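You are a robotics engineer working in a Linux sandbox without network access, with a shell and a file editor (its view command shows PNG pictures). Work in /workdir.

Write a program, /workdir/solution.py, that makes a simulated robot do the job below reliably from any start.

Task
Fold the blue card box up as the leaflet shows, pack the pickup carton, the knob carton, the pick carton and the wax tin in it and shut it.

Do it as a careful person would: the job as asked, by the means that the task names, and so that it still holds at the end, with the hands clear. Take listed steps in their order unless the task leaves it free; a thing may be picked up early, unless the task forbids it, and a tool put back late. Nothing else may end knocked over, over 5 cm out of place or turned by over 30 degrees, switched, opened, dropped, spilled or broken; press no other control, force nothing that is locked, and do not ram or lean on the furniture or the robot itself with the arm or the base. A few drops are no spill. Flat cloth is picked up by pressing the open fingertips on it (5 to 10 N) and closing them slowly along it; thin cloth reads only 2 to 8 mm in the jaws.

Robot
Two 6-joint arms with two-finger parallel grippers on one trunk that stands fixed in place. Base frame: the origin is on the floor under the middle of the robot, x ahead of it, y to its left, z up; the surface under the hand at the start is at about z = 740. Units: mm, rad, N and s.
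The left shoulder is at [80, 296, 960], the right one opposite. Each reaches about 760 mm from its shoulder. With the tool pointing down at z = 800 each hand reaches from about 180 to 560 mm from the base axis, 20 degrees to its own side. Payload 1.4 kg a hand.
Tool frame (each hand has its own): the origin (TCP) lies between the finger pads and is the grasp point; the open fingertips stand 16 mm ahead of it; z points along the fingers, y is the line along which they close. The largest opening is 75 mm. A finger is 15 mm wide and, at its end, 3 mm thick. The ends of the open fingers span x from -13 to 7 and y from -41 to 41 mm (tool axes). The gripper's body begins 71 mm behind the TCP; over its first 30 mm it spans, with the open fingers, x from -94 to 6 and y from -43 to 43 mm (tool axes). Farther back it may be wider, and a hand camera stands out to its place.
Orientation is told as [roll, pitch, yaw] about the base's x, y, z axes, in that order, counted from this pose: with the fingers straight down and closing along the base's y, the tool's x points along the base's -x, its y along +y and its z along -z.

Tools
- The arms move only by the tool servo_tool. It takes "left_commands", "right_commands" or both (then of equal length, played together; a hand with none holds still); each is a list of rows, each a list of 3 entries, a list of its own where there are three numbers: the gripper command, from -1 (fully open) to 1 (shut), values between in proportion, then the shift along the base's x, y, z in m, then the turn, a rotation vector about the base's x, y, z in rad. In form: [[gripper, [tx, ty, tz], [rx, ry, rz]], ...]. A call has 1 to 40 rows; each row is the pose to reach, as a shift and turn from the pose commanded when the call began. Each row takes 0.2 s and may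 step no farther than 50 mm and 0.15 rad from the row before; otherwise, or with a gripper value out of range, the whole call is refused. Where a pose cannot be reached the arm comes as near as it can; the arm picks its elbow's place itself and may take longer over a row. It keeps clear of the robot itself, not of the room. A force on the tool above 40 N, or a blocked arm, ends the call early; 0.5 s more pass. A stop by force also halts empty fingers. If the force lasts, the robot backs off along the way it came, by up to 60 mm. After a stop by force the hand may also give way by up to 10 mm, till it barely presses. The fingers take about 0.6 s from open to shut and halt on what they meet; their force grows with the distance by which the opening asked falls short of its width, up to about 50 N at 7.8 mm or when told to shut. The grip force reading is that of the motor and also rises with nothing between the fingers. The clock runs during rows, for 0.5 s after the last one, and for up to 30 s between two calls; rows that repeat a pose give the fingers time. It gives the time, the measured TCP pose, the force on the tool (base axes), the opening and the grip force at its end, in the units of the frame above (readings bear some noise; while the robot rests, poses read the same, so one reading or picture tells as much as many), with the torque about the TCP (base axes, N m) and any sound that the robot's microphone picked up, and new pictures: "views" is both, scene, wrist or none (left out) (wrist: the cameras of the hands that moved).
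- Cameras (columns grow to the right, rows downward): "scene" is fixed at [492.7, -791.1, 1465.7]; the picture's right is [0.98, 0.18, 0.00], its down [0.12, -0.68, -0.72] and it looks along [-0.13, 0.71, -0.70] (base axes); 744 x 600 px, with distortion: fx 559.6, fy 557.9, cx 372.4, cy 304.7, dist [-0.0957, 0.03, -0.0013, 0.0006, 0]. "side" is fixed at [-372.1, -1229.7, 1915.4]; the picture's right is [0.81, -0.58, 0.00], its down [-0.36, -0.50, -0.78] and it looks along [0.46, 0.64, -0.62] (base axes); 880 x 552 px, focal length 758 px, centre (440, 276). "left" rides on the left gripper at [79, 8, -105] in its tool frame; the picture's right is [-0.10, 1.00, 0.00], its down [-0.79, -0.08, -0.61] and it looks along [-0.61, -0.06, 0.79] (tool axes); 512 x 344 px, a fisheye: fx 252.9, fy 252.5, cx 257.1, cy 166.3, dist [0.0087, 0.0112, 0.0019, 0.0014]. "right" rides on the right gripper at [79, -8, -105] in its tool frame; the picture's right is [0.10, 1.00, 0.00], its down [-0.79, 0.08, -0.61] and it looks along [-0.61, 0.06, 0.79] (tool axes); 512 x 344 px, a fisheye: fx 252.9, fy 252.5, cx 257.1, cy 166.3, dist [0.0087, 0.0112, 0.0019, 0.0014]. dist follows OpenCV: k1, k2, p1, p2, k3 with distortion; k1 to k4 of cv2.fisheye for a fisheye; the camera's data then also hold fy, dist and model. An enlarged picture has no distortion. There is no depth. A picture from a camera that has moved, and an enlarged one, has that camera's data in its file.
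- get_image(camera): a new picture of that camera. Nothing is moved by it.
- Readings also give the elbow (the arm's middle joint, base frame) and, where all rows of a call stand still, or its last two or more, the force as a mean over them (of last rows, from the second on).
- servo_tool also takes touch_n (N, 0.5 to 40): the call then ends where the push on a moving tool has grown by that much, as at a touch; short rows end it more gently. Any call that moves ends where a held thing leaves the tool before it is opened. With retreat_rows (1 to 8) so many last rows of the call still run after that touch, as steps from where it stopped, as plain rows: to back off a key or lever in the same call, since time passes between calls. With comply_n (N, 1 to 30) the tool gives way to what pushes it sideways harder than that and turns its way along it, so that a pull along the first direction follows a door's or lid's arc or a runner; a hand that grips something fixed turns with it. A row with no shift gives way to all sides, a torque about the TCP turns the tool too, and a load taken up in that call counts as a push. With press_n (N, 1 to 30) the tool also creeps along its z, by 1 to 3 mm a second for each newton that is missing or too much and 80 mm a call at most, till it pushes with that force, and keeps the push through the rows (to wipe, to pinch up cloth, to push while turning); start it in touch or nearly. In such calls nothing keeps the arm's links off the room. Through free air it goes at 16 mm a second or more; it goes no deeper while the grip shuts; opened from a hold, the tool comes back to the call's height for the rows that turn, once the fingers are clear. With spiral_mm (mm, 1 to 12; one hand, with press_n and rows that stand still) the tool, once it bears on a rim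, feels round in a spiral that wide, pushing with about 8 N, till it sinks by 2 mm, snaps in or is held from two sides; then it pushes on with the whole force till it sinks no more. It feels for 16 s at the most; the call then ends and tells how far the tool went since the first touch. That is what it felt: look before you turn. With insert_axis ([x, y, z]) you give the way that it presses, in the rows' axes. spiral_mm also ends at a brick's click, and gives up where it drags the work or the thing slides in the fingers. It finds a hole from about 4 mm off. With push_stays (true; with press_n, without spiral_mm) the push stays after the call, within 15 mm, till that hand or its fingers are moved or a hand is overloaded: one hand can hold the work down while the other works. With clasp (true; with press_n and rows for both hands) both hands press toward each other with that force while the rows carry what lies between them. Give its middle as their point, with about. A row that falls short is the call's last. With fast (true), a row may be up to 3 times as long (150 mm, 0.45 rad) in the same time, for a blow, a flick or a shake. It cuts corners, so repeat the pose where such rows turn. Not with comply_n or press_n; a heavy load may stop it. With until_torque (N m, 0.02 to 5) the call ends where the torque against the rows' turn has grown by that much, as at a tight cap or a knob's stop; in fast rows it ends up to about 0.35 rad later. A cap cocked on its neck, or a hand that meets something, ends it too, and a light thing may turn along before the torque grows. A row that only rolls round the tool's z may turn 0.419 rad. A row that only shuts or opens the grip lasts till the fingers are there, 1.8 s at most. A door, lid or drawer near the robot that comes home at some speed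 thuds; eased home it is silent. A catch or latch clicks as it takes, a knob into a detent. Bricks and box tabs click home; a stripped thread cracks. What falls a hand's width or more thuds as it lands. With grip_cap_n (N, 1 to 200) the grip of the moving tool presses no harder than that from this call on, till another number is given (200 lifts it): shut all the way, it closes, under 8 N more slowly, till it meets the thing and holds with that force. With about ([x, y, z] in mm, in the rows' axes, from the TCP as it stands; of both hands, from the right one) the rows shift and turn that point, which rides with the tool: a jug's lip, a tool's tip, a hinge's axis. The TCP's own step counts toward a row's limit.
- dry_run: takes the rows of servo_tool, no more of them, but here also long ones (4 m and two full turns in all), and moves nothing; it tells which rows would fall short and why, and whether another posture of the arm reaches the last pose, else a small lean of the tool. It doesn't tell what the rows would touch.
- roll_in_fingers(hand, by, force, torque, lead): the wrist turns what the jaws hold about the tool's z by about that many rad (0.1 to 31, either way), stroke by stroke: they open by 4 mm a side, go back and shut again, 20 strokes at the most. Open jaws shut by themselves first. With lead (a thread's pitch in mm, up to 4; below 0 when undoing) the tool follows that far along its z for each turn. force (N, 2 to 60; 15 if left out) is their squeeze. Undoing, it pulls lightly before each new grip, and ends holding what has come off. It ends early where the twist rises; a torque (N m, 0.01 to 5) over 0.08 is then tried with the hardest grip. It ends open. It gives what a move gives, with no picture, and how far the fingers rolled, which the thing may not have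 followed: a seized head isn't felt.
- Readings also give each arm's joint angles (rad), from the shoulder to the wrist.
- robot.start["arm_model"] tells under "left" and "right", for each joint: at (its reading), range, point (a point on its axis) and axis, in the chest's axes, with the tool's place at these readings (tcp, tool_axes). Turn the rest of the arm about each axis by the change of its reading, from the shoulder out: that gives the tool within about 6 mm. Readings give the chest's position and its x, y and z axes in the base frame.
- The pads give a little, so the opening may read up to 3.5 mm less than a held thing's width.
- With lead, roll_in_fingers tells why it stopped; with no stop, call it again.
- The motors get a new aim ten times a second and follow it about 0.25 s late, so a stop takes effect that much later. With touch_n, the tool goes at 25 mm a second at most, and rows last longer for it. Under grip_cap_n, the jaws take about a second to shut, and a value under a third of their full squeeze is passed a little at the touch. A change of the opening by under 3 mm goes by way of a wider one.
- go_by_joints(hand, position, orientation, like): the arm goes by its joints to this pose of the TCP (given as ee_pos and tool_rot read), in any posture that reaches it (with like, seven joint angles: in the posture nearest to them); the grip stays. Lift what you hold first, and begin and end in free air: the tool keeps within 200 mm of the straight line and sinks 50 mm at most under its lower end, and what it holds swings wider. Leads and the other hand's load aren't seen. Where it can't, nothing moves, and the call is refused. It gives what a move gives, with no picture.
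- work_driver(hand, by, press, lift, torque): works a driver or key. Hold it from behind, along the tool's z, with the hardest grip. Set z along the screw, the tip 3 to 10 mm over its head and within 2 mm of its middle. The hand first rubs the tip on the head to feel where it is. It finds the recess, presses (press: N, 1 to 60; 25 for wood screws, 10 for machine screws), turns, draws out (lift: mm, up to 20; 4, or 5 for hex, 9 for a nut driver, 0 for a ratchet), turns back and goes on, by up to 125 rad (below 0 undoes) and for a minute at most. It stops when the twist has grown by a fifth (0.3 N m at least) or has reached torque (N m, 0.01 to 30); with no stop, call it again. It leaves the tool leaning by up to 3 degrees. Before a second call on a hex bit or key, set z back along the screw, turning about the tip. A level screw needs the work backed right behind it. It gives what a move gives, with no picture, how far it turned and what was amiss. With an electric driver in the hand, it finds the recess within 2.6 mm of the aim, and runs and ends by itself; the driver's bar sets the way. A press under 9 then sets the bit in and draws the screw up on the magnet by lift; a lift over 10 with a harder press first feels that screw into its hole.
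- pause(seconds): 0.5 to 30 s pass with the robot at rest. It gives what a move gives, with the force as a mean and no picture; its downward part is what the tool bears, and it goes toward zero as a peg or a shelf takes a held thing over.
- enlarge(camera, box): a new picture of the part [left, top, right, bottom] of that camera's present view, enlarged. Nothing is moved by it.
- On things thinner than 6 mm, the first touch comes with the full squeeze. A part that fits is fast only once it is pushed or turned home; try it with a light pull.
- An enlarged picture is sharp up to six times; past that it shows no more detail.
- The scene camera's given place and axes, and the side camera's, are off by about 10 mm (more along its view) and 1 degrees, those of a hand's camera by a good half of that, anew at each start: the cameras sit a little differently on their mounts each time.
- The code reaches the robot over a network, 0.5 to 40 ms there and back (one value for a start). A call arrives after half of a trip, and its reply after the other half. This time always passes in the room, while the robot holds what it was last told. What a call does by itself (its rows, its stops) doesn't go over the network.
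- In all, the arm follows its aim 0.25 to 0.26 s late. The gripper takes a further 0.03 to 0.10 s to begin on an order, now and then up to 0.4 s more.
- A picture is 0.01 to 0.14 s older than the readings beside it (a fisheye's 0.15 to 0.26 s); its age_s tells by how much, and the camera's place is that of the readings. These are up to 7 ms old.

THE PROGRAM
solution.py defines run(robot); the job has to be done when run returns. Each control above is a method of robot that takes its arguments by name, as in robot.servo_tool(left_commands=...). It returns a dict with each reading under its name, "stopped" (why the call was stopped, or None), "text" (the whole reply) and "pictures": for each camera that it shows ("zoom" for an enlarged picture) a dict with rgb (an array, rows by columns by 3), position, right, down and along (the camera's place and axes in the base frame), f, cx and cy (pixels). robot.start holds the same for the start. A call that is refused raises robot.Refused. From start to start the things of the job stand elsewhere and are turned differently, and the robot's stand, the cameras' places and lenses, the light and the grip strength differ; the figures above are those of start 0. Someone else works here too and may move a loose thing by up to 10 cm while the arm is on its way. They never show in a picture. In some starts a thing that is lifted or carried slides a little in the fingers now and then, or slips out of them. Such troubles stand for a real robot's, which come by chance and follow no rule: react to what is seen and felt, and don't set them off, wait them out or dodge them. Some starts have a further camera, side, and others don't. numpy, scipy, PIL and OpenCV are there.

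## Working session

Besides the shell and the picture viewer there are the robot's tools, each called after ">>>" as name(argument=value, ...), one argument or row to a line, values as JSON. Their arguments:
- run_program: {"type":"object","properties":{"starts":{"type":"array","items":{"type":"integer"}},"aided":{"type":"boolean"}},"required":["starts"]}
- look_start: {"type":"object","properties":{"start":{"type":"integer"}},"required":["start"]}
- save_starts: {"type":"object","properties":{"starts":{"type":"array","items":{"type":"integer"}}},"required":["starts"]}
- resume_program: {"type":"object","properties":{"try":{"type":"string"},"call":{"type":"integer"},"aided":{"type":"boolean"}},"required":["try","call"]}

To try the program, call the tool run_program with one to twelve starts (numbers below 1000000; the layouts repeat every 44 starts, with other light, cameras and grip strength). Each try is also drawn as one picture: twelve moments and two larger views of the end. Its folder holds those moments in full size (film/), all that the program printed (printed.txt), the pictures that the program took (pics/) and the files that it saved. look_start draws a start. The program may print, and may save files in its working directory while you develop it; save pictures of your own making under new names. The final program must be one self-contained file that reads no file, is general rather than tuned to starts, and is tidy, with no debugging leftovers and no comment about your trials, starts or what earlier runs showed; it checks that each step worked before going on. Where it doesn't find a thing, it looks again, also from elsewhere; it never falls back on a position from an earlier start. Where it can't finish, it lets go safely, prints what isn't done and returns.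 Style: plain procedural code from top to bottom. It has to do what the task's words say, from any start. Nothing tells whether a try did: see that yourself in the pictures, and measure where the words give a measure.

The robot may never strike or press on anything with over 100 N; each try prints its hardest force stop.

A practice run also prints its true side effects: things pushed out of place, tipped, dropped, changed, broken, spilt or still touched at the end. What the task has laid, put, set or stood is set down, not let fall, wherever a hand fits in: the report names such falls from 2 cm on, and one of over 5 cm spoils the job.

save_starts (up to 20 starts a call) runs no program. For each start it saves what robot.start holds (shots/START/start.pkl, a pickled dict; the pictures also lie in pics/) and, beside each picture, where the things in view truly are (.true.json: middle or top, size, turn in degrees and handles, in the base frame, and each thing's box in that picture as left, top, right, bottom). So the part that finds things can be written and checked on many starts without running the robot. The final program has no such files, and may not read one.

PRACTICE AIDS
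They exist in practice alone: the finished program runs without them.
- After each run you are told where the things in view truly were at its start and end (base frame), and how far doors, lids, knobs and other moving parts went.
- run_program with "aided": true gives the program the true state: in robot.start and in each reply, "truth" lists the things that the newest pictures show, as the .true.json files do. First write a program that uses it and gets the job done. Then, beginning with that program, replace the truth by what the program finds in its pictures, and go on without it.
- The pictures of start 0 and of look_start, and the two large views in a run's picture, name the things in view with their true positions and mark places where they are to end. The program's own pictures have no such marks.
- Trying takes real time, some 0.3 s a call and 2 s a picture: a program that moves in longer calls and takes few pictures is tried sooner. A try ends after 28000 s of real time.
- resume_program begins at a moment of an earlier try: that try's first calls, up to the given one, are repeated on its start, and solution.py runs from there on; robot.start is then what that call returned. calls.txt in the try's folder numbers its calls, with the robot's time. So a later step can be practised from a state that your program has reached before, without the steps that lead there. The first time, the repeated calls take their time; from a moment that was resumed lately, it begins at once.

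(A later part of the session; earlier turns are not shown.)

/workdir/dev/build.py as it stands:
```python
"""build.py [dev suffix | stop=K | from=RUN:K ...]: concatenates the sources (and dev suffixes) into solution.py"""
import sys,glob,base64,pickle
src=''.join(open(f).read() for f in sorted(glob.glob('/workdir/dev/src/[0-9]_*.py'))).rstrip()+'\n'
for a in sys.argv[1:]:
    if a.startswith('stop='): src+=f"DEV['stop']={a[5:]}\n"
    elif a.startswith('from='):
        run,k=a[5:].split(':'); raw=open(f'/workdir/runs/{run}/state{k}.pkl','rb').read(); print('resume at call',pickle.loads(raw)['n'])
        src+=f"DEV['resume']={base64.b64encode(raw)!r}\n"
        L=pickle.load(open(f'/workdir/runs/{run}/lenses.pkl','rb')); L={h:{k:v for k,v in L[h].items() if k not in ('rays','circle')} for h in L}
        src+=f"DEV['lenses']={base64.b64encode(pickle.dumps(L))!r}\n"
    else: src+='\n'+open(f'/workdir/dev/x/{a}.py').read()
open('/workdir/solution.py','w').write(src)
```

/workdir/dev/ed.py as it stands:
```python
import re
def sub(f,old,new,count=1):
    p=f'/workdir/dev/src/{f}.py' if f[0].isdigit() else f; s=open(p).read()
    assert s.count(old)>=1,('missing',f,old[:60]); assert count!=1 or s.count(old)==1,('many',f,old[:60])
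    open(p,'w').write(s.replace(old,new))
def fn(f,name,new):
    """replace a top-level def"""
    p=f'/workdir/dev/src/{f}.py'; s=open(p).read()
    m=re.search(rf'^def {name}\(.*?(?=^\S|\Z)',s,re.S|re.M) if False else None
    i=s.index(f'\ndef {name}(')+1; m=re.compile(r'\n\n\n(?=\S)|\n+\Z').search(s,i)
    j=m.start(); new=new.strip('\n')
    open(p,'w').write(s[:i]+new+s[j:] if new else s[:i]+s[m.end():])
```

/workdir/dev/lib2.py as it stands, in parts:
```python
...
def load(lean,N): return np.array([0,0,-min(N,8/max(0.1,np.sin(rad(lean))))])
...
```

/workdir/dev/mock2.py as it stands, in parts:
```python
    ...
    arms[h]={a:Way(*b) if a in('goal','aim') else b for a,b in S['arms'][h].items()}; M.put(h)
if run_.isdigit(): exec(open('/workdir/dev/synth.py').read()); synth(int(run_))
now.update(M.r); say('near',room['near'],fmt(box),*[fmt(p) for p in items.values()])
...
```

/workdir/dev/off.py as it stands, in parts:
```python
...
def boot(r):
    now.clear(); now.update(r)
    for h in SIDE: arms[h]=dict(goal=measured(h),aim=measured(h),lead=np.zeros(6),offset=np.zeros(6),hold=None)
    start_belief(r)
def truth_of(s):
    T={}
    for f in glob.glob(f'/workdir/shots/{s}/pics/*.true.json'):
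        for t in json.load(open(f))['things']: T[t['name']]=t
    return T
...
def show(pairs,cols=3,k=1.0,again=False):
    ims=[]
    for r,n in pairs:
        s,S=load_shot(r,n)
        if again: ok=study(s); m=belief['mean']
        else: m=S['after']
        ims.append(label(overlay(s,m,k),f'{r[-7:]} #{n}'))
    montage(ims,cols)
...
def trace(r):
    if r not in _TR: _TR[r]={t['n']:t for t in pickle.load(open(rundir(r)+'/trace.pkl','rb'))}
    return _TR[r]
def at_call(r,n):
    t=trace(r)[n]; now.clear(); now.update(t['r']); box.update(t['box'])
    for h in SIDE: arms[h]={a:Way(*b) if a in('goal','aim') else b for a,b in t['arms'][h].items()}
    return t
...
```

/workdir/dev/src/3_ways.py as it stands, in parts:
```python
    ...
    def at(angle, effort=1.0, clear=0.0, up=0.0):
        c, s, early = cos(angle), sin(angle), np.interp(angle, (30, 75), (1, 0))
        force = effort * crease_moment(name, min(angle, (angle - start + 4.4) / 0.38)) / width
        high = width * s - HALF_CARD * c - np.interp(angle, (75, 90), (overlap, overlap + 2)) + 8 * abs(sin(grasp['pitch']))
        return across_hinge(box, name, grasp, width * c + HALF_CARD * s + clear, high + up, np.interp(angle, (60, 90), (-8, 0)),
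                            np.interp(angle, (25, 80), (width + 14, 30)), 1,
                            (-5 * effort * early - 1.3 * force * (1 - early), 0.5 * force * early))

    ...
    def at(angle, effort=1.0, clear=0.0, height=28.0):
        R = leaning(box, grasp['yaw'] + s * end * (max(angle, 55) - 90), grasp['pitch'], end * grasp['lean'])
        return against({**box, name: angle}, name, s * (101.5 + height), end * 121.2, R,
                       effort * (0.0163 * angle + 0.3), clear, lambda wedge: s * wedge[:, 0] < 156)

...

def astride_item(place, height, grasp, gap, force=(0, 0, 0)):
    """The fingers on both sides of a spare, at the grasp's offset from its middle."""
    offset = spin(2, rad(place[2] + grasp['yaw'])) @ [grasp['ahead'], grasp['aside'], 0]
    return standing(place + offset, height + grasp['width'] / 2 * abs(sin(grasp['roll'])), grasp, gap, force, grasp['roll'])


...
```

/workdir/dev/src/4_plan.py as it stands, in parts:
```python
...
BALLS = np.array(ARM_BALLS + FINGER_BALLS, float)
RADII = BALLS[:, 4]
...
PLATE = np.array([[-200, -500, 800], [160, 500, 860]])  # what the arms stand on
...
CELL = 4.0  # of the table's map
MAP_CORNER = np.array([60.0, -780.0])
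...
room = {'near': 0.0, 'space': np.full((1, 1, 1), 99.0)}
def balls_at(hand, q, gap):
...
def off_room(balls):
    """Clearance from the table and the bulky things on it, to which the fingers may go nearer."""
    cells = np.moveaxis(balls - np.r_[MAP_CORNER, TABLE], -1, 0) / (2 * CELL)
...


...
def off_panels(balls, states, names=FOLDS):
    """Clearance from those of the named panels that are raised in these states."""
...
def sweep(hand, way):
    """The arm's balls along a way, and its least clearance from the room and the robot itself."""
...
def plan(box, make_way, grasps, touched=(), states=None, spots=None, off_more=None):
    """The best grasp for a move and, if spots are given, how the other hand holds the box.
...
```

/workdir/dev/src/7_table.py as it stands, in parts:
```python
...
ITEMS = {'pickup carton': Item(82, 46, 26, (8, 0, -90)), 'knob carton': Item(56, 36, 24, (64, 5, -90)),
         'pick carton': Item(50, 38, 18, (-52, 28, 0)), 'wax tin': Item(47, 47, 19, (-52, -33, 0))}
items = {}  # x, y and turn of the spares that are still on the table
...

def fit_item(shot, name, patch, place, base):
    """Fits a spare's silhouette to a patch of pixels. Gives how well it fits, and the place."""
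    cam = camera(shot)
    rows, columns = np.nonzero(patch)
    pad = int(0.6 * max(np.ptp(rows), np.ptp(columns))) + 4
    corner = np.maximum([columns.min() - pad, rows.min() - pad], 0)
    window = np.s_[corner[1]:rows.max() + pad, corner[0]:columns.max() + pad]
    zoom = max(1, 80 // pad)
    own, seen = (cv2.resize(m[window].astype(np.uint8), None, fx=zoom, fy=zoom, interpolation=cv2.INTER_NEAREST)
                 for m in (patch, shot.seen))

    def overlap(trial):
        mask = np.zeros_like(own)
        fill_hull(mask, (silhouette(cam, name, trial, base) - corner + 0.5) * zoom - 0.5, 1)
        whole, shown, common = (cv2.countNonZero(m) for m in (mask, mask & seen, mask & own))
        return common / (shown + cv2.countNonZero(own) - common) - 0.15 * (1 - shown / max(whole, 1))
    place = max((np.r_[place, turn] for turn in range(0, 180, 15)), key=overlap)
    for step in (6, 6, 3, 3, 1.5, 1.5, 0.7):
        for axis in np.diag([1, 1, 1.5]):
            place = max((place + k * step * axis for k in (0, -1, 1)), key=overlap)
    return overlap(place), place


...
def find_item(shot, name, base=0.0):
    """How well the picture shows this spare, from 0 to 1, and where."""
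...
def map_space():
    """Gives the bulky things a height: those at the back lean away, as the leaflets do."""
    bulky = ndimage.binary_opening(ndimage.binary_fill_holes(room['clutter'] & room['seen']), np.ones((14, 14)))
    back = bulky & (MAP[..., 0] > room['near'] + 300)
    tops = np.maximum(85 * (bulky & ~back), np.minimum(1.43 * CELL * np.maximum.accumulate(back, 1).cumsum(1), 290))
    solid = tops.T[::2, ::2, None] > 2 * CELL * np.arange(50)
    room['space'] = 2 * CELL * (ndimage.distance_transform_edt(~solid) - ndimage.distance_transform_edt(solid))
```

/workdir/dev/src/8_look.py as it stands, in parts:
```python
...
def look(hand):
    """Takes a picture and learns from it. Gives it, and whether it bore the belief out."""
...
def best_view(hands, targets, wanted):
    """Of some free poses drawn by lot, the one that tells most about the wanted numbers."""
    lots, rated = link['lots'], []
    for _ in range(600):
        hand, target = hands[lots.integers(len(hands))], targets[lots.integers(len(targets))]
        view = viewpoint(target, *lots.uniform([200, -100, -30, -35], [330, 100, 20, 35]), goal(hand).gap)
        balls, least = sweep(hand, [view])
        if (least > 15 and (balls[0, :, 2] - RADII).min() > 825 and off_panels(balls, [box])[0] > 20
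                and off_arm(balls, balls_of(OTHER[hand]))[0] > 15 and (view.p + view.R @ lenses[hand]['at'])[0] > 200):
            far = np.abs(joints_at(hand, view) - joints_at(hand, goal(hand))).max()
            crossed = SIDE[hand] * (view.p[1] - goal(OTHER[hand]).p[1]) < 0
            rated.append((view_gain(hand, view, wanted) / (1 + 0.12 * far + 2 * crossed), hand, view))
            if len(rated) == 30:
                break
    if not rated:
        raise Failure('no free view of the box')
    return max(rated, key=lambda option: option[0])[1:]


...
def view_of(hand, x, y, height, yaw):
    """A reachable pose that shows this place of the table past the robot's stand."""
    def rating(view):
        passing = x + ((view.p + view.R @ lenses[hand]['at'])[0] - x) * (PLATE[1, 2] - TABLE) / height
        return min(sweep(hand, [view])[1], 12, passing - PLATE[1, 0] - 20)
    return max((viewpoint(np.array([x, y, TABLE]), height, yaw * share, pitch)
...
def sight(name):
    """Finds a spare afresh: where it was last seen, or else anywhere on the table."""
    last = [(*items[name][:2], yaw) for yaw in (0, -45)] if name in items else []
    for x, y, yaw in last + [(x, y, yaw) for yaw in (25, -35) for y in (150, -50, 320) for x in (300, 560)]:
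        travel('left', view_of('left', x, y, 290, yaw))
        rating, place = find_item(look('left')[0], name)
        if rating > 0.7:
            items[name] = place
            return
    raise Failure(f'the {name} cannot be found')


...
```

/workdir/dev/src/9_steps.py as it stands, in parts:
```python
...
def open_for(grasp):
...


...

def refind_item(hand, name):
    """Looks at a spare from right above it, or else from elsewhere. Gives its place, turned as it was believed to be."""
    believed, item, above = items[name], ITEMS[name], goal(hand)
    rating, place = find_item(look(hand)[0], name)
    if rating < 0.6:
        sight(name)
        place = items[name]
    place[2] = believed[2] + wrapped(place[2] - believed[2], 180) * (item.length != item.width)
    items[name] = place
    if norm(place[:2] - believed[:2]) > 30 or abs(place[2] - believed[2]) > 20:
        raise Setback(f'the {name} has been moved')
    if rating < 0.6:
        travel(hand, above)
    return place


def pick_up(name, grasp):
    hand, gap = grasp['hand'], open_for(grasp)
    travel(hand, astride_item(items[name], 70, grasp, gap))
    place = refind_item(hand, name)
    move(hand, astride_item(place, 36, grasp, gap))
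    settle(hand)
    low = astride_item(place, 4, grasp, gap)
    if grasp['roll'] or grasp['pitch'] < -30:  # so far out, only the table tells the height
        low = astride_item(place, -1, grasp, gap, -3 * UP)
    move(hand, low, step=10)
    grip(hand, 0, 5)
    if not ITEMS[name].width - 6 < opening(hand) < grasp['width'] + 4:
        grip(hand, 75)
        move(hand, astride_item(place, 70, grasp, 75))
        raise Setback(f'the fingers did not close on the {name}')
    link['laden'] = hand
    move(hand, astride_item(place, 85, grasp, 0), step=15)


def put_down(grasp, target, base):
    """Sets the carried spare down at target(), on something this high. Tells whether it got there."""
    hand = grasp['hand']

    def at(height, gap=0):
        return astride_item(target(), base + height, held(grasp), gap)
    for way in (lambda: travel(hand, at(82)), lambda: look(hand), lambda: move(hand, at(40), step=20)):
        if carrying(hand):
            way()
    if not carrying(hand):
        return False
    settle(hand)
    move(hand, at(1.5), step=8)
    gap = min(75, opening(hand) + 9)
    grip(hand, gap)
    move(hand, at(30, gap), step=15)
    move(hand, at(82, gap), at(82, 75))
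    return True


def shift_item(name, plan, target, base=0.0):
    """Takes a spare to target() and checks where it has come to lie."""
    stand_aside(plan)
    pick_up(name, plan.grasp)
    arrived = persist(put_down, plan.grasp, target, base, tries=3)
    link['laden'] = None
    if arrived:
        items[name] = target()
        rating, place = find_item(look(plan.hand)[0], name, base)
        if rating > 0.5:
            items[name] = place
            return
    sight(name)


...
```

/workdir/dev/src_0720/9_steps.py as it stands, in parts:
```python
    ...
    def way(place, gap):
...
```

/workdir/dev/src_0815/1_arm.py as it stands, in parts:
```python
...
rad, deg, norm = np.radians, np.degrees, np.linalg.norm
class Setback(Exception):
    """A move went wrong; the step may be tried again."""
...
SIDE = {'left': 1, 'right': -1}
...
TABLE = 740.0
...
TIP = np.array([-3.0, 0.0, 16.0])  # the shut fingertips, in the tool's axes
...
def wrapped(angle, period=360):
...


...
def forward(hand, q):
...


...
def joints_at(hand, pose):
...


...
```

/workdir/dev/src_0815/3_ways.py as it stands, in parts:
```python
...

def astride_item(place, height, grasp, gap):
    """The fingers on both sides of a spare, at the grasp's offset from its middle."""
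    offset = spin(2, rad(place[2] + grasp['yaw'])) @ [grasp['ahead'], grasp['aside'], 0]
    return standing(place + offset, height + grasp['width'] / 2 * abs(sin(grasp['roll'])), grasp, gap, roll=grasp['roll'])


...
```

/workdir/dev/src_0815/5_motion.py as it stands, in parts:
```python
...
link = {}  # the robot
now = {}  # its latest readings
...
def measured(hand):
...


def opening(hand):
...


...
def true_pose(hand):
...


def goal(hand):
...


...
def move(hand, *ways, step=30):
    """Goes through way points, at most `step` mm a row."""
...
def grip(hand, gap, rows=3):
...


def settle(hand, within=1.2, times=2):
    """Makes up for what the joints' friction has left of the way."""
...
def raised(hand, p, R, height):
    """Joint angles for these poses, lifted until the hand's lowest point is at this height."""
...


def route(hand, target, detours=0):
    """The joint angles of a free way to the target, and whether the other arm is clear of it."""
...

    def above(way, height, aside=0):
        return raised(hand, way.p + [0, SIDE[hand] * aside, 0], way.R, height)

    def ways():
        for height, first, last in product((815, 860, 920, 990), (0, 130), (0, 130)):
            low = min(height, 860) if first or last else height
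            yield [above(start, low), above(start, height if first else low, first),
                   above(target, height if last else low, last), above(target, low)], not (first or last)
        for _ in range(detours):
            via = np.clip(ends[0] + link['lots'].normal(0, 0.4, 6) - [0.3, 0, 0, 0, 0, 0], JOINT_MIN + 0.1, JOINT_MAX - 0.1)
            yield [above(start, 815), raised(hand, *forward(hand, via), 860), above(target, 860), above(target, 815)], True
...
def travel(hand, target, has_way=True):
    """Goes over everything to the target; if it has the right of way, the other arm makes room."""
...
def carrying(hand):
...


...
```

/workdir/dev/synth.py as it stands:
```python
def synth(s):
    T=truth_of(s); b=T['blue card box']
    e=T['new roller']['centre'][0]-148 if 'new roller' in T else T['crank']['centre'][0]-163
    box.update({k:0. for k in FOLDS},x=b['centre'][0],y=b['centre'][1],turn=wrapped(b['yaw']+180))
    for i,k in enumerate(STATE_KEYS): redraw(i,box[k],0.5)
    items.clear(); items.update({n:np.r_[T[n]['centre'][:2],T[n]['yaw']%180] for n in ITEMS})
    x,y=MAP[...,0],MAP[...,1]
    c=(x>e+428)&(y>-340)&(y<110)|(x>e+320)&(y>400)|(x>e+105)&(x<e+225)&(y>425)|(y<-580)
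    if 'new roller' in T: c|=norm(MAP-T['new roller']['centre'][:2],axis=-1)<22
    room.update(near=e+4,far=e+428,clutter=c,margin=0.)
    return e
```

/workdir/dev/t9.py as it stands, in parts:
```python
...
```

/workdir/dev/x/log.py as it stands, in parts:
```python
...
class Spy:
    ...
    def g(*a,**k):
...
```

```bash
cd /workdir/dev; python3 - <<'E'
exec(open('off.py').read())
for r,a,b in (('098_start4',28,33),('098_start4',42,48),('098_start18',28,35),('098_start9',28,36),('097_start3',28,38)):
  print(r)
  for n in range(a,b+1):
    t=at_call(r,n); h='left'; g,m=goal(h),true_pose(h); q=joints_at(h,measured(h))
    print(n,t['k'].get('left_commands'),'goal',g.p+g.R@TIP-[0,0,740],'true',m.p+m.R@TIP-[0,0,740],'F',np.array(now['left_wrist_force']),'q',deg(q).round(),f'gap {m.gap:.0f}',(now.get('stopped') or '')[:20])
print(trace('098_start4')[32]['r']['text'][:900])
E
python3 - <<'E'
exec(open('/workdir/dev/off.py').read())
show([('098_start18',13),('098_start3',13),('098_start3',15),('098_start4',13),('098_start4',15),('098_start18',7)],3,1.0)
E
```

```text
098_start4
28 19 goal [696.8 183.5  77.4] true [694.6 182.2  77.3] F [-7.1  1.4  2.8] q [  6.  60.  61.  15.  75. -12.] gap 68 
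29 1 goal [696.8 183.5  77.4] true [695.1 181.4  78.1] F [-7.6  1.1  0.8] q [  6.  60.  61.  15.  75. -12.] gap 68 
30 2 goal [682.5 185.7  43.4] true [683.  186.4  45.6] F [ 1.1 -0.2  3.5] q [  6.  60.  68.   8.  73. -15.] gap 68 
31 1 goal [682.5 185.7  43.4] true [682.8 186.3  44.3] F [0.5 0.1 3.3] q [  6.  60.  68.   7.  73. -15.] gap 68 
32 4 goal [682.5 185.7   6.4] true [672.4 186.5   9.6] F [0.  0.  0.7] q [  6.  63.  69.   6.  73. -15.] gap 68 stopped in row 4 (le
33 None goal [682.5 185.7   6.4] true [672.4 186.    9.6] F [-0.9  0.4  0.2] q [  6.  63.  69.   6.  73. -15.] gap 68 
098_start4
42 1 goal [681.3 185.7  76.7] true [680.6 184.4  77.3] F [-10.2   1.6   0.2] q [ 8. 60. 58. 23. 82. -7.] gap 72 
43 2 goal [692.8 177.6  42.7] true [690.5 176.6  41.8] F [-11.9   1.7   1.8] q [ 9. 66. 54. 20. 84. -4.] gap 72 
44 1 goal [692.8 177.6  42.7] true [695.2 177.2  44.3] F [-13.8   2.8   2. ] q [ 9. 66. 53. 20. 85. -4.] gap 72 
45 1 goal [692.8 177.6  42.7] true [695.1 176.9  44.8] F [ 2.4 -0.7  1.6] q [ 9. 66. 53. 20. 85. -4.] gap 72 
46 4 goal [692.8 177.6   5.7] true [683.  179.7   7.3] F [-0.5 -0.8  9.4] q [ 9. 69. 55. 18. 85. -4.] gap 72 
47 5 goal [692.8 177.6   5.7] true [686.4 178.7   7.5] F [-3.2  0.8  7.2] q [ 9. 69. 55. 18. 85. -4.] gap 38 
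48 6 goal [692.8 177.6  91.7] true [689.5 178.9  82.9] F [-8.5  1.5 -2.7] q [ 9. 63. 49. 29. 85. -4.] gap 38 
098_start18
28 18 goal [682.7 158.4  83.7] true [702.  157.7 125.9] F [-1.9  1.3  8.3] q [ 10.  56.  58.  17.  73. -41.] gap 75 
29 1 goal [682.7 158.4  83.7] true [700.7 155.7 120.7] F [-1.7  1.1  6.3] q [ 10.  57.  58.  17.  73. -41.] gap 75 
30 2 goal [679.2 149.7  49.7] true [684.9 143.5  61.6] F [ 0.3 -0.7  2.3] q [ 11.  61.  61.  14.  70. -43.] gap 75 
31 1 goal [679.2 149.7  49.7] true [683.5 144.7  58.9] F [-3.9 -0.2  3.6] q [ 10.  61.  61.  14.  70. -43.] gap 75 
32 1 goal [679.2 149.7  49.7] true [683.6 145.1  58.3] F [-3.  -1.7  5.5] q [ 10.  61.  61.  14.  70. -43.] gap 75 
33 4 goal [679.2 149.7  12.7] true [679.2 143.7  16.5] F [-4.4 -0.4 10.1] q [ 10.  66.  62.  10.  70. -42.] gap 75 
34 5 goal [679.2 149.7  12.7] true [676.9 144.3  13.7] F [-5.5 -0.1  9.2] q [ 10.  66.  62.  10.  69. -42.] gap 50 
35 6 goal [679.2 149.7  98.7] true [671.7 156.4  81.7] F [-1.9 -0.6 -3.5] q [ 10.  59.  58.  24.  71. -42.] gap 48 
098_start9
28 None goal [273. 410. 234.] true [272.1 410.6 233.4] F [2.8 0.3 0.3] q [-23.   0. 102.  74.  89. -25.] gap 75 
29 17 goal [669.4 157.8  76.7] true [666.2 158.6  79. ] F [-13.7   3.6   1.1] q [15. 56. 63. 16. 98.  8.] gap 75 
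30 1 goal [669.4 157.8  76.7] true [666.8 156.8  79.7] F [-8.2  2.8  0.3] q [15. 56. 62. 16. 98.  8.] gap 75 
31 2 goal [673.1 155.2  42.7] true [671.3 154.9  43.2] F [-7.8  1.5  1.1] q [15. 61. 62. 12. 98.  8.] gap 75 
32 1 goal [673.1 155.2  42.7] true [677.6 153.7  46.4] F [ 0.4 -0.7  0.9] q [15. 62. 61. 11. 98.  8.] gap 75 
33 1 goal [673.1 155.2  42.7] true [672.9 154.1  40.1] F [-8.8  2.7  1.5] q [15. 62. 62. 11. 97.  8.] gap 75 
34 4 goal [673.1 155.2   5.7] true [663.5 157.7   5.3] F [-7.6  3.3  8.1] q [15. 65. 62. 10. 97.  8.] gap 75 
35 5 goal [673.1 155.2   5.7] true [667.  154.    5.5] F [-2.6  0.7  6.4] q [15. 65. 63.  9. 97.  8.] gap 46 
36 6 goal [673.1 155.2  91.7] true [669.7 155.5  82.2] F [ 2.5  0.  -3.1] q [15. 58. 58. 20. 97.  8.] gap 46 
097_start3
28 21 goal [696.2  89.7  85.5] true [693.6  87.6  84.2] F [-6.2  1.7  1.4] q [ 22.  64.  54.  14. 116.  42.] gap 75 
29 1 goal [696.2  89.7  85.5] true [693.6  87.3  84.4] F [-7.5  4.3  0.7] q [ 22.  64.  54.  14. 116.  42.] gap 75 
30 9 goal [419.  105.3 240.3] true [419.5 104.5 240.8] F [ 4.9 -3.2  2.2] q [ 33.   7.  98.  43. 107.  29.] gap 75 
31 1 goal [419.  105.3 240.3] true [419.6 104.6 240.7] F [ 4.  -2.5  2.1] q [ 33.   7.  98.  43. 107.  29.] gap 75 
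32 10 goal [696.2  89.7  85.5] true [695.6  91.6  85.6] F [-12.4   5.6   1.3] q [ 21.  64.  54.  15. 115.  42.] gap 75 
33 2 goal [694.7  90.8  51.5] true [695.7  90.6  54. ] F [-6.2  2.1  3.7] q [ 20.  65.  62.   3. 109.  36.] gap 75 
34 1 goal [694.7  90.8  51.5] true [695.5  90.7  53.5] F [ 0.1 -1.6  2.4] q [ 20.  65.  62.   3. 109.  36.] gap 75 
35 1 goal [694.7  90.8  51.5] true [693.5  91.6  49.4] F [ 2.6 -0.6  1.9] q [ 20.  65.  62.   3. 109.  36.] gap 75 
36 4 goal [694.7  90.8  19.5] true [693.2  91.4  24.9] F [-8.2  2.4  5.8] q [ 20.  67.  63.  -0. 109.  36.] gap 75 
37 5 goal [694.7  90.8  19.5] true [704.1  89.8  36. ] F [-1.2  0.5  4.5] q [ 20.  67.  62.  -3. 109.  36.] gap 0 
38 3 goal [694.7  90.8  19.5] true [702.4  90.3  31.7] F [-5.   1.1  3.1] q [ 20.  68.  62.  -3. 109.  36.] gap 75 
time: 63.0
left_ee_pos: [655.1, 202.6, 752.1]
left_tool_rot: [-0.061, -0.771, -0.448]
left_wrist_force: [0.0, 0.0, 0.7]
left_ft_torque: [-0.02, 0.0, 0.02]
left_finger_gap: 68.2
left_finger_force: 0.0
left_joint angles: [0.098, 1.105, 0.0, 1.206, 0.106, 1.271, -0.26]
left_elbow: [315.2, 274.9, 1078.1]
right_ee_pos: [380.0, -29.1, 862.1]
right_tool_rot: [0.611, 0.139, -1.068]
right_wrist_force: [0.3, -0.3, -0.2]
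right_ft_torque: [-0.02, -0.02, 0.0]
right_finger_gap: 74.9
right_finger_force: 0.0
right_joint angles: [0.569, 0.239, 0.0, 2.286, -0.005, 1.494, 1.705]
right_elbow: [129.9, -256.0, 1215.8]
left joints allow a turn about the tool's z of: [1.745, -2.269]
chest position: [-0.0, 0.0, 960.0]
chest axes: [[1.0, 0.0, 0.0], [0.0, 1.0, 0.0], [0.0, 0.0, 1.0]]
stops so far: 1, the hardest at 40 N
stopped in row 4 (left hand): the force on the tool passed its limit at 40 N (the readings are f
```

View /tmp/m.png

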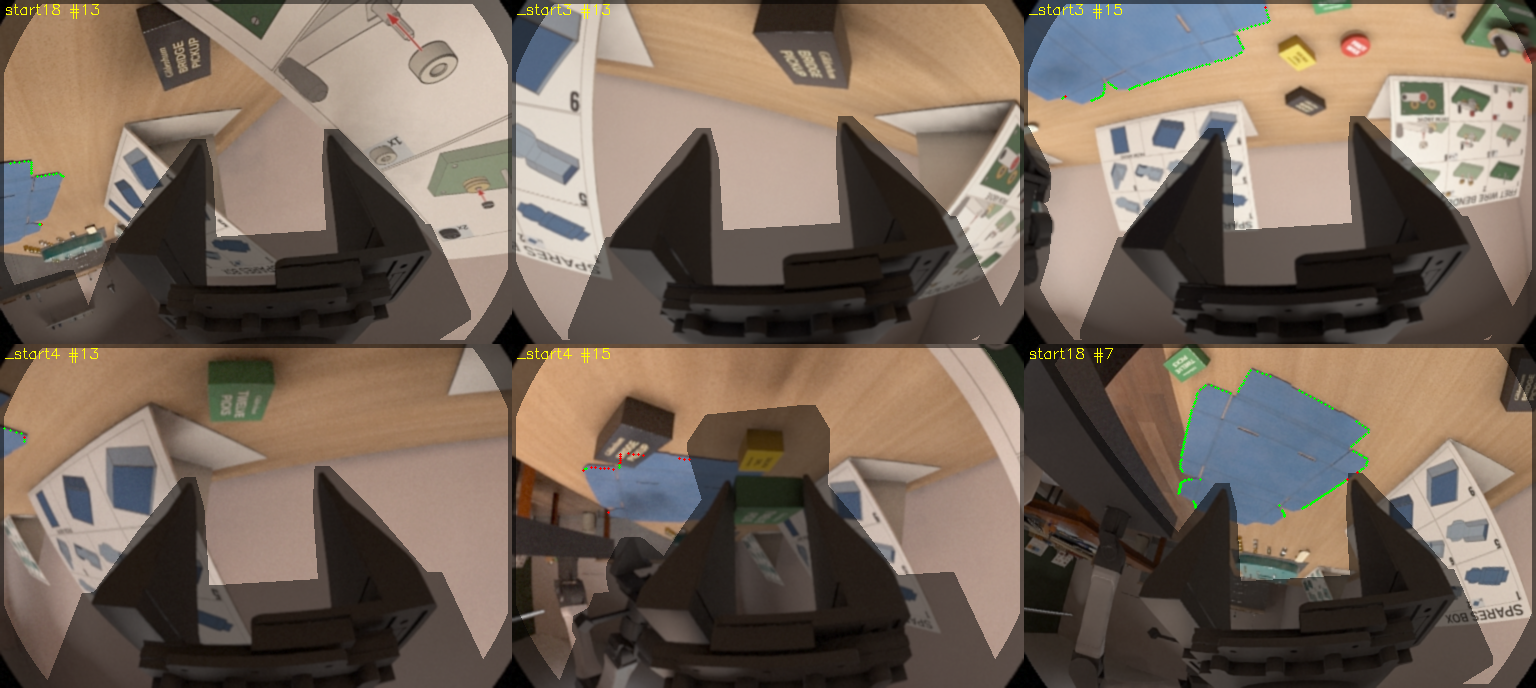

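```bash
cd /workdir/dev; python3 - <<'E'
exec(open('off.py').read())
for s in range(20):
    T=truth_of(s)
    print(s,*[f"{n[:8]} {np.round(t['centre']).tolist()} {t.get('size')} {t.get('yaw')}" for n,t in T.items() if 'leaf' in n], 'pickup',T['pickup carton']['centre'])
for n in sorted(trace('098_start18')):
    for t in trace('098_start18')[n]['r'].get('truth',[]):
        if 'leaf' in t['name']: print(n,t['name'],t['centre'],t['yaw'],t.get('size'))
S=pickle.load(open(f'/workdir/runs/098_start18/state1.pkl','rb')); room.update(S['room']); map_space()
at_call('098_start18',28); g=goal('left'); B=balls_at('left',joints_at('left',g),75.)
cells = np.moveaxis(B - np.r_[MAP_CORNER, TABLE], -1, 0) / (2 * CELL)
sp=ndimage.map_coordinates(room['space'], cells, order=1, mode='nearest') - RADII
for i in np.argsort(sp)[:8]: print(i,BALLS[i],B[i]-[0,0,740],sp[i].round())
E
```

```text
0 pickup [388.0, 181.0, 753.0]
1 pickup [573.0, 218.0, 753.0]
2 pickup [553.0, 105.0, 753.0]
3 pickup [705.0, 116.0, 753.0]
4 pickup [422.0, 183.0, 753.0]
5 pickup [516.0, 97.0, 753.0]
6 pickup [636.0, 118.0, 753.0]
7 pickup [512.0, 128.0, 753.0]
8 pickup [653.0, 119.0, 753.0]
9 pickup [488.0, 331.0, 753.0]
10 pickup [521.0, 118.0, 753.0]
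11 pickup [560.0, 206.0, 753.0]
12 pickup [616.0, 215.0, 753.0]
13 pickup [312.0, -31.0, 753.0]
14 pickup [476.0, 96.0, 753.0]
15 pickup [444.0, 135.0, 753.0]
16 pickup [577.0, 169.0, 753.0]
17 pickup [632.0, 100.0, 753.0]
18 pickup [690.0, 140.0, 753.0]
19 pickup [407.0, 49.0, 753.0]
28 bender leaflet [718.0, 401.0, 873.0] -80.0 [420.0, 193.0, 265.0]
29 bender leaflet [719.0, 400.0, 873.0] -80.0 [420.0, 193.0, 265.0]
30 bender leaflet [723.0, 401.0, 873.0] -79.0 [420.0, 193.0, 265.0]
31 bender leaflet [723.0, 401.0, 873.0] -79.0 [420.0, 193.0, 265.0]
32 bender leaflet [723.0, 401.0, 873.0] -79.0 [420.0, 193.0, 265.0]
33 bender leaflet [729.0, 409.0, 873.0] -77.0 [420.0, 193.0, 265.0]
34 bender leaflet [729.0, 409.0, 873.0] -77.0 [420.0, 193.0, 265.0]
35 bender leaflet [729.0, 409.0, 873.0] -77.0 [420.0, 193.0, 265.0]
48 [  4.  -5.  12. -61.  12.   1.] [676.9 217.3 153.6] 10.0
45 [  4.  -2.   9. -46.   9.   1.] [682.3 211.5 140.1] 16.0
42 [  4.    0.5   6.5 -30.    6.5   1. ] [688.8 205.4 126.4] 24.0
16 [  4.  -5.  35. -80.  11.   0.] [655.  216.4 163.2] 29.0
39 [  4.    2.5   4.5 -12.    4.5   1. ] [696.9 198.3 111.7] 31.0
36 [4. 4. 3. 4. 3. 1.] [704.5 192.   98.9] 34.0
49 [  4. -43.  12. -61.  12.   1.] [688.7 190.6 178. ] 36.0
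46 [  4.  -32.5   9.  -46.    9.    1. ] [691.7 190.2 159.7] 37.0
```

```bash
cd /workdir/dev; python3 - <<'E'
exec(open('ed.py').read())
sub('3_ways',"def astride_item(place, height, grasp, gap, force=(0, 0, 0)):","def astride_item(place, height, grasp, gap):")
sub('3_ways',"grasp, gap, force, grasp['roll'])","grasp, gap, roll=grasp['roll'])")
fn('9_steps','refind_item','''
def looks_down(grasp):
    """Whether the hand's camera has a steep enough view of a spare that is taken this way."""
    return grasp['pitch'] > -30
''')
fn('9_steps','pick_up','''
def pick_up(name, grasp):
    hand, gap, believed, rating = grasp['hand'], open_for(grasp), items[name], 0
    if looks_down(grasp):
        travel(hand, astride_item(believed, 70, grasp, gap))
        rating, items[name] = find_item(look(hand)[0], name)
    if rating < 0.6:
        items[name] = believed
        sight(name)
    place = items[name]
    place[2] = believed[2] + wrapped(place[2] - believed[2], 180) * (ITEMS[name].length != ITEMS[name].width)
    if norm(place[:2] - believed[:2]) > 30 or abs(place[2] - believed[2]) > 20:
        raise Setback(f'the {name} has been moved')
    if rating < 0.6:
        travel(hand, astride_item(place, 70, grasp, gap))
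    move(hand, astride_item(place, 36, grasp, gap))
    settle(hand)
    move(hand, astride_item(place, 8, grasp, gap), step=10)
    move(hand, astride_item(place, 4 - abs(grasp['roll']) / 2, grasp, gap), step=3)
    grip(hand, 0, 5)
    if not ITEMS[name].width - 6 < opening(hand) < grasp['width'] + 4:
        grip(hand, 75)
        move(hand, astride_item(place, 70, grasp, 75))
        raise Setback(f'the fingers did not close on the {name}')
    link['laden'] = hand
    move(hand, astride_item(place, 85, grasp, 0), step=15)
''')
sub('9_steps',"""    for way in (lambda: travel(hand, at(82)), lambda: look(hand), lambda: move(hand, at(40), step=20)):
        if carrying(hand):
            way()
    if not carrying(hand):
        return False
""","""    if carrying(hand):
        travel(hand, at(82))
    if carrying(hand) and looks_down(grasp):
        look(hand)
    if carrying(hand):
        move(hand, at(40), step=20)
    if not carrying(hand):
        return False
""")
sub('9_steps',"""    if arrived:
        items[name] = target()
        rating, place = find_item(look(plan.hand)[0], name, base)
        if rating > 0.5:
            items[name] = place
            return
    sight(name)""","""    if arrived:
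        items[name] = target()
    if arrived and looks_down(plan.grasp):
        rating, place = find_item(look(plan.hand)[0], name, base)
        if rating > 0.5:
            items[name] = place
            return
    sight(name)""")
sub('7_table',"fit_item(shot, name, patch, place, base)\n            away","fit_item(shot._replace(seen=table), name, patch, place, base)\n            away")
sub('8_look',"""    last = [(*items[name][:2], yaw) for yaw in (0, -45)] if name in items else []
    for x, y, yaw in last + [(x, y, yaw) for yaw in (25, -35) for y in (150, -50, 320) for x in (300, 560)]:
        travel('left', view_of('left', x, y, 290, yaw))""","""    last = [(*items[name][:2], height, yaw) for height, yaw in ((235, 0), (290, -45))] if name in items else []
    for view in last + [(x, y, 290, yaw) for yaw in (25, -35) for y in (150, -50, 320) for x in (300, 560)]:
        travel('left', view_of('left', *view))""")
sub('8_look',"        return min(sweep(hand, [view])[1], 12, passing - PLATE[1, 0] - 20)","""        balls, least = sweep(hand, [view])
        return min(least, 12, passing - PLATE[1, 0] - 20, off_panels(balls, [box])[0] - 8 if box else 12)""")
sub('5_motion',"""    def above(way, height, aside=0):
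        return raised(hand, way.p + [0, SIDE[hand] * aside, 0], way.R, height)
""","""    def above(way, height, aside=0, inward=0):
        return raised(hand, way.p + [0, SIDE[hand] * aside, 0] + inward * ([60, 300 * SIDE[hand], way.p[2]] - way.p), way.R, height)
""")
sub('5_motion',"""        for _ in range(detours):""","""        for first, last in ((0, 0.2), (0.2, 0), (0.2, 0.2), (0, 0.35), (0.35, 0)):
            yield [above(start, 815), above(start, 860, 0, first), above(target, 860, 0, last), above(target, 815)], True
        for _ in range(detours):""")
E
grep -n "def start_belief" -A22 src/6_sight.py; python3 build.py log far; python3 chk.py; cat > t10.py <<'E'
exec(open('off.py').read())
boot(pickle.load(open('/workdir/shots/0/start.pkl','rb'))); link['lots']=np.random.default_rng(0)
S=pickle.load(open(f'/workdir/runs/098_start18/state1.pkl','rb')); room.update(S['room']); map_space()
at_call('098_start18',28); g=goal('left'); at_call('098_start18',27)
q,free=route('left',g); B=balls_at('left',q,np.full(len(q),75.)); print(off_room(B).round()); print(forward('left',q)[0].round()[::2])
E
python3 t10.py
```

```text
17:def start_belief(start):
18-    spread = np.r_[200, 200, 40, np.full(len(FOLDS), 0.3), np.tile(np.r_[[1.2] * 3, [2.2] * 3, [0.3] * 6, [7] * 3, [0.6] * 3], 2)]
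19-    belief.update(mean=np.r_[400, -130, np.zeros(len(spread) - 2)], cov=np.diag(spread ** 2))
20-    box.update(state_of(belief['mean']))
21-    for hand in SIDE:
22-        picture, tool = start['pictures'][hand], measured(hand)
23-        axes = np.array([picture[k] for k in ('right', 'down', 'along')]).T
24-        focal, centre = np.array([picture['f'], picture['fy']]), np.array([picture['cx'], picture['cy']])
25-        flat = (np.moveaxis(np.indices(picture['rgb'].shape[:2])[::-1], 0, -1) - centre) / focal
26-        bent = angle = norm(flat, axis=-1, keepdims=True) + 1e-9
27-        for _ in range(4):
28-            angle = bent / np.polyval([*picture['dist'][::-1], 1], angle * angle)
29-        lenses[hand] = dict(at=(picture['position'] - tool.p) @ tool.R, dist=picture['dist'], focal=focal,
30-                            centre=centre, axes=Rotation.from_matrix(tool.R.T @ axes).as_matrix(),
31-                            rays=np.concatenate([flat / bent * np.sin(angle), np.cos(angle)], -1),
32-                            circle=(bent[..., 0] < 1.09).astype(np.uint8))
33-
34-
35-def state_of(mean):
36-    return dict(zip(STATE_KEYS, map(float, mean)))
37-
38-
39-def redraw(index, value, spread):
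unused: ['run'] lines 2546
[180. 168. 160. 153. 147. 141. 135. 128. 123. 125. 121.  98.  73.  52.  33.  16.  16.  31.  25.  18.  14.]
[[270. 410. 990.]
 [327. 408. 981.]
 [384. 399. 971.]
 [440. 382. 960.]
 [494. 357. 948.]
 [544. 325. 935.]
 [589. 287. 920.]
 [628. 243. 906.]
 [660. 193. 890.]
 [673. 167. 866.]
 [673. 167. 833.]]
```

```bash
cd /workdir/dev; python3 - <<'E'
exec(open('ed.py').read())
sub('8_look'," - 8 if box else 12)"," - 8)")
import pickle,numpy as np,cv2
r=pickle.load(open('/workdir/shots/18/start.pkl','rb')); print(r['pictures'].keys())
ims=[]
for c in r['pictures']:
    if c not in('scene','side'): continue
    p=r['pictures'][c]; im=np.ascontiguousarray(p['rgb'][...,::-1]); A=np.array([p['right'],p['down'],p['along']])
    K=np.array([[p['f'],0,p['cx']],[0,p.get('fy',p['f']),p['cy']],[0,0,1]]); im=cv2.resize(im,None,fx=2,fy=2)
    for foot,ys in ((586,(225,645)),(655,(-10,-430))):
      for y in ys:
        for dx,h,col in ((0,0,(0,0,255)),(134,265,(0,255,0)),(185,265,(255,0,0)),(193,0,(0,255,255))):
            X=A@(np.array([foot+dx,y,740+h])-p['position']); u=cv2.projectPoints(X[None],np.zeros(3),np.zeros(3),K,np.array(p.get('dist',[0]*5),float))[0][0,0]*2
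            cv2.circle(im,(int(u[0]),int(u[1])),4,col,-1)
    ims.append(im[:800,500:1488])
cv2.imwrite('/tmp/m.png',np.hstack(ims))
E
```

```text
dict_keys(['scene', 'right', 'left', 'side'])
```

View /tmp/m.png

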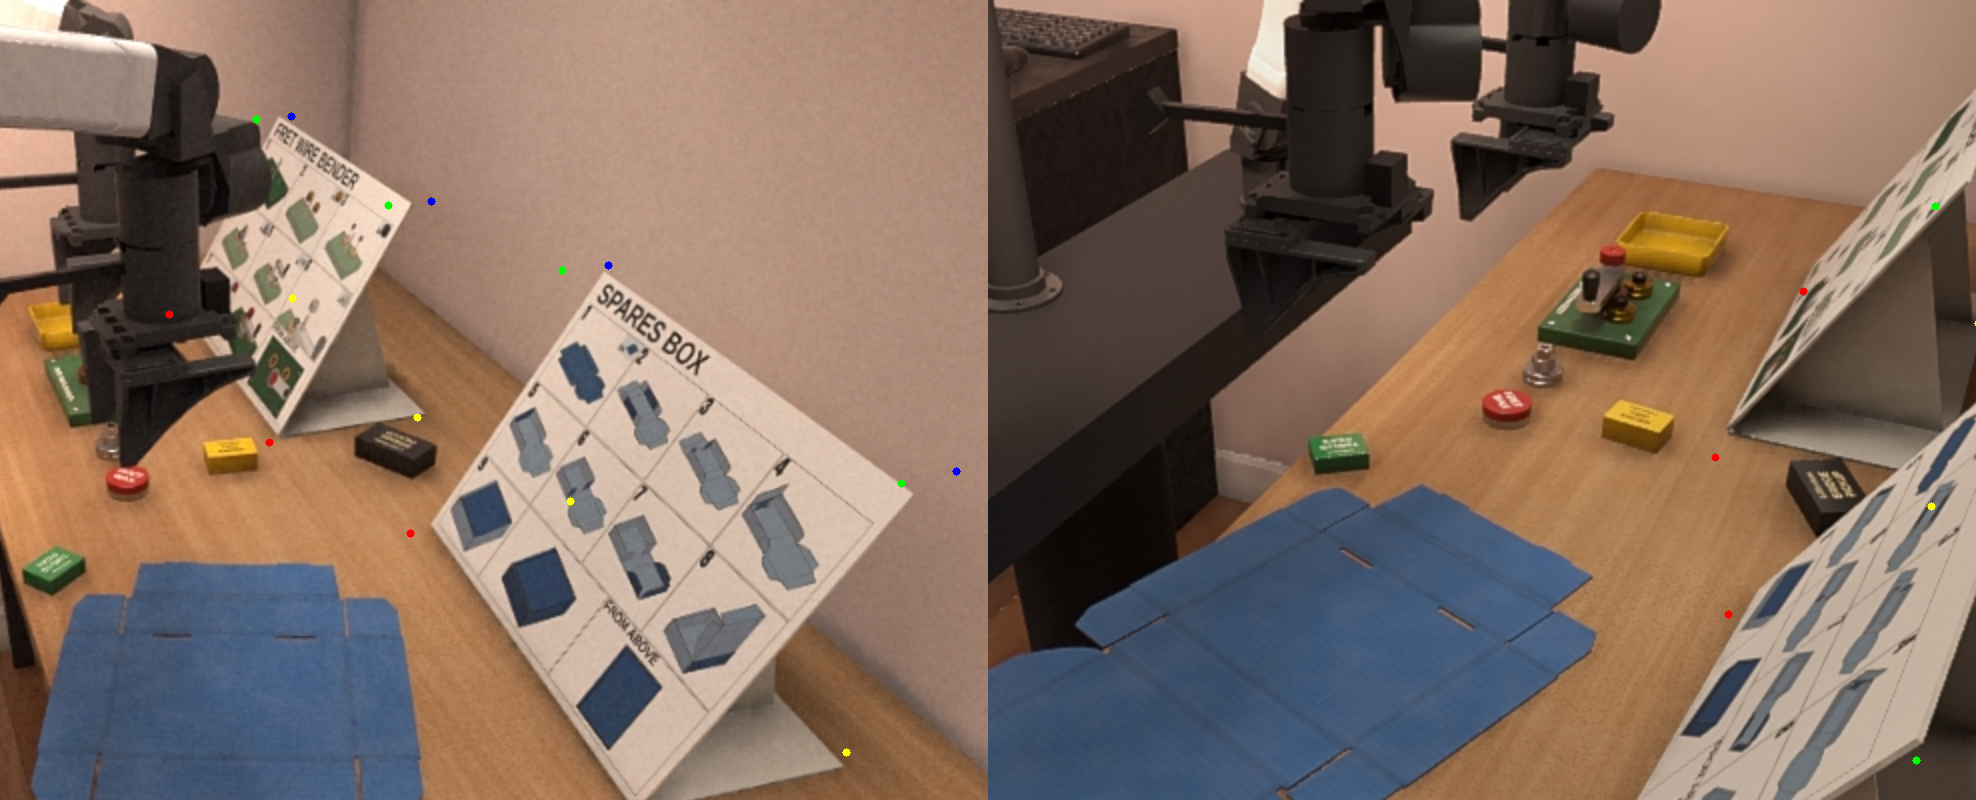

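```bash
cd /workdir/dev; python3 - <<'E'
exec(open('ed.py').read())
sub('7_table',"np.minimum(1.43 * CELL *","np.minimum(1.8 * CELL *")
sub('synth.py',"room.update(near=e+4,far=e+428,clutter=c,margin=0.)","room.update(near=e+4,clutter=c,seen=c); map_space()")
sub('synth.py',"(x>e+320)&(y>400)","(x>e+345)&(y>T['crank']['centre'][1]-160)")
sub('synth.py',"(y>425)","(y>T['crank']['centre'][1]-50)")
E
python3 t10.py; python3 t9.py; python3 build.py log far
```

```text
[180. 172. 168. 165. 163. 161. 159. 156. 153. 152. 145. 124. 103.  82.  63.  48.  35.  21.  22.  36.  31.  26.  20.  14.  12.  11.  11.]
[[270. 410. 990.]
 [321. 409. 989.]
 [373. 402. 987.]
 [424. 388. 984.]
 [473. 369. 979.]
 [519. 343. 974.]
 [562. 312. 968.]
 [601. 276. 961.]
 [634. 235. 954.]
 [661. 190. 946.]
 [675. 167. 927.]
 [678. 166. 895.]
 [677. 166. 864.]
 [673. 167. 833.]]
3 [711.5 105.3  43.8] 5 {'hand': 'left', 'yaw': 340, 'roll': -16, 'pitch': -52, 'ahead': -20, 'aside': -8, 'width': 55} [544. 288. -15.] 0.2 0.8s
6 [651.5 107.5  53.2] 11 {'hand': 'left', 'yaw': 350, 'roll': -16, 'pitch': -52, 'ahead': 4, 'aside': -2, 'width': 55} [348. 288. -75.] 0.2 0.8s
17 [639.2 119.3  98.2] 14 {'hand': 'left', 'yaw': 180, 'roll': 16, 'pitch': -42, 'ahead': -21, 'aside': 0, 'width': 46} [364. 264. -75.] 0.2 0.3s
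18 [690.  140.2 120. ] 5 {'hand': 'left', 'yaw': 200, 'roll': 0, 'pitch': -52, 'ahead': 4, 'aside': 4, 'width': 64} [296. 228. -75.] 0.2 0.8s
```

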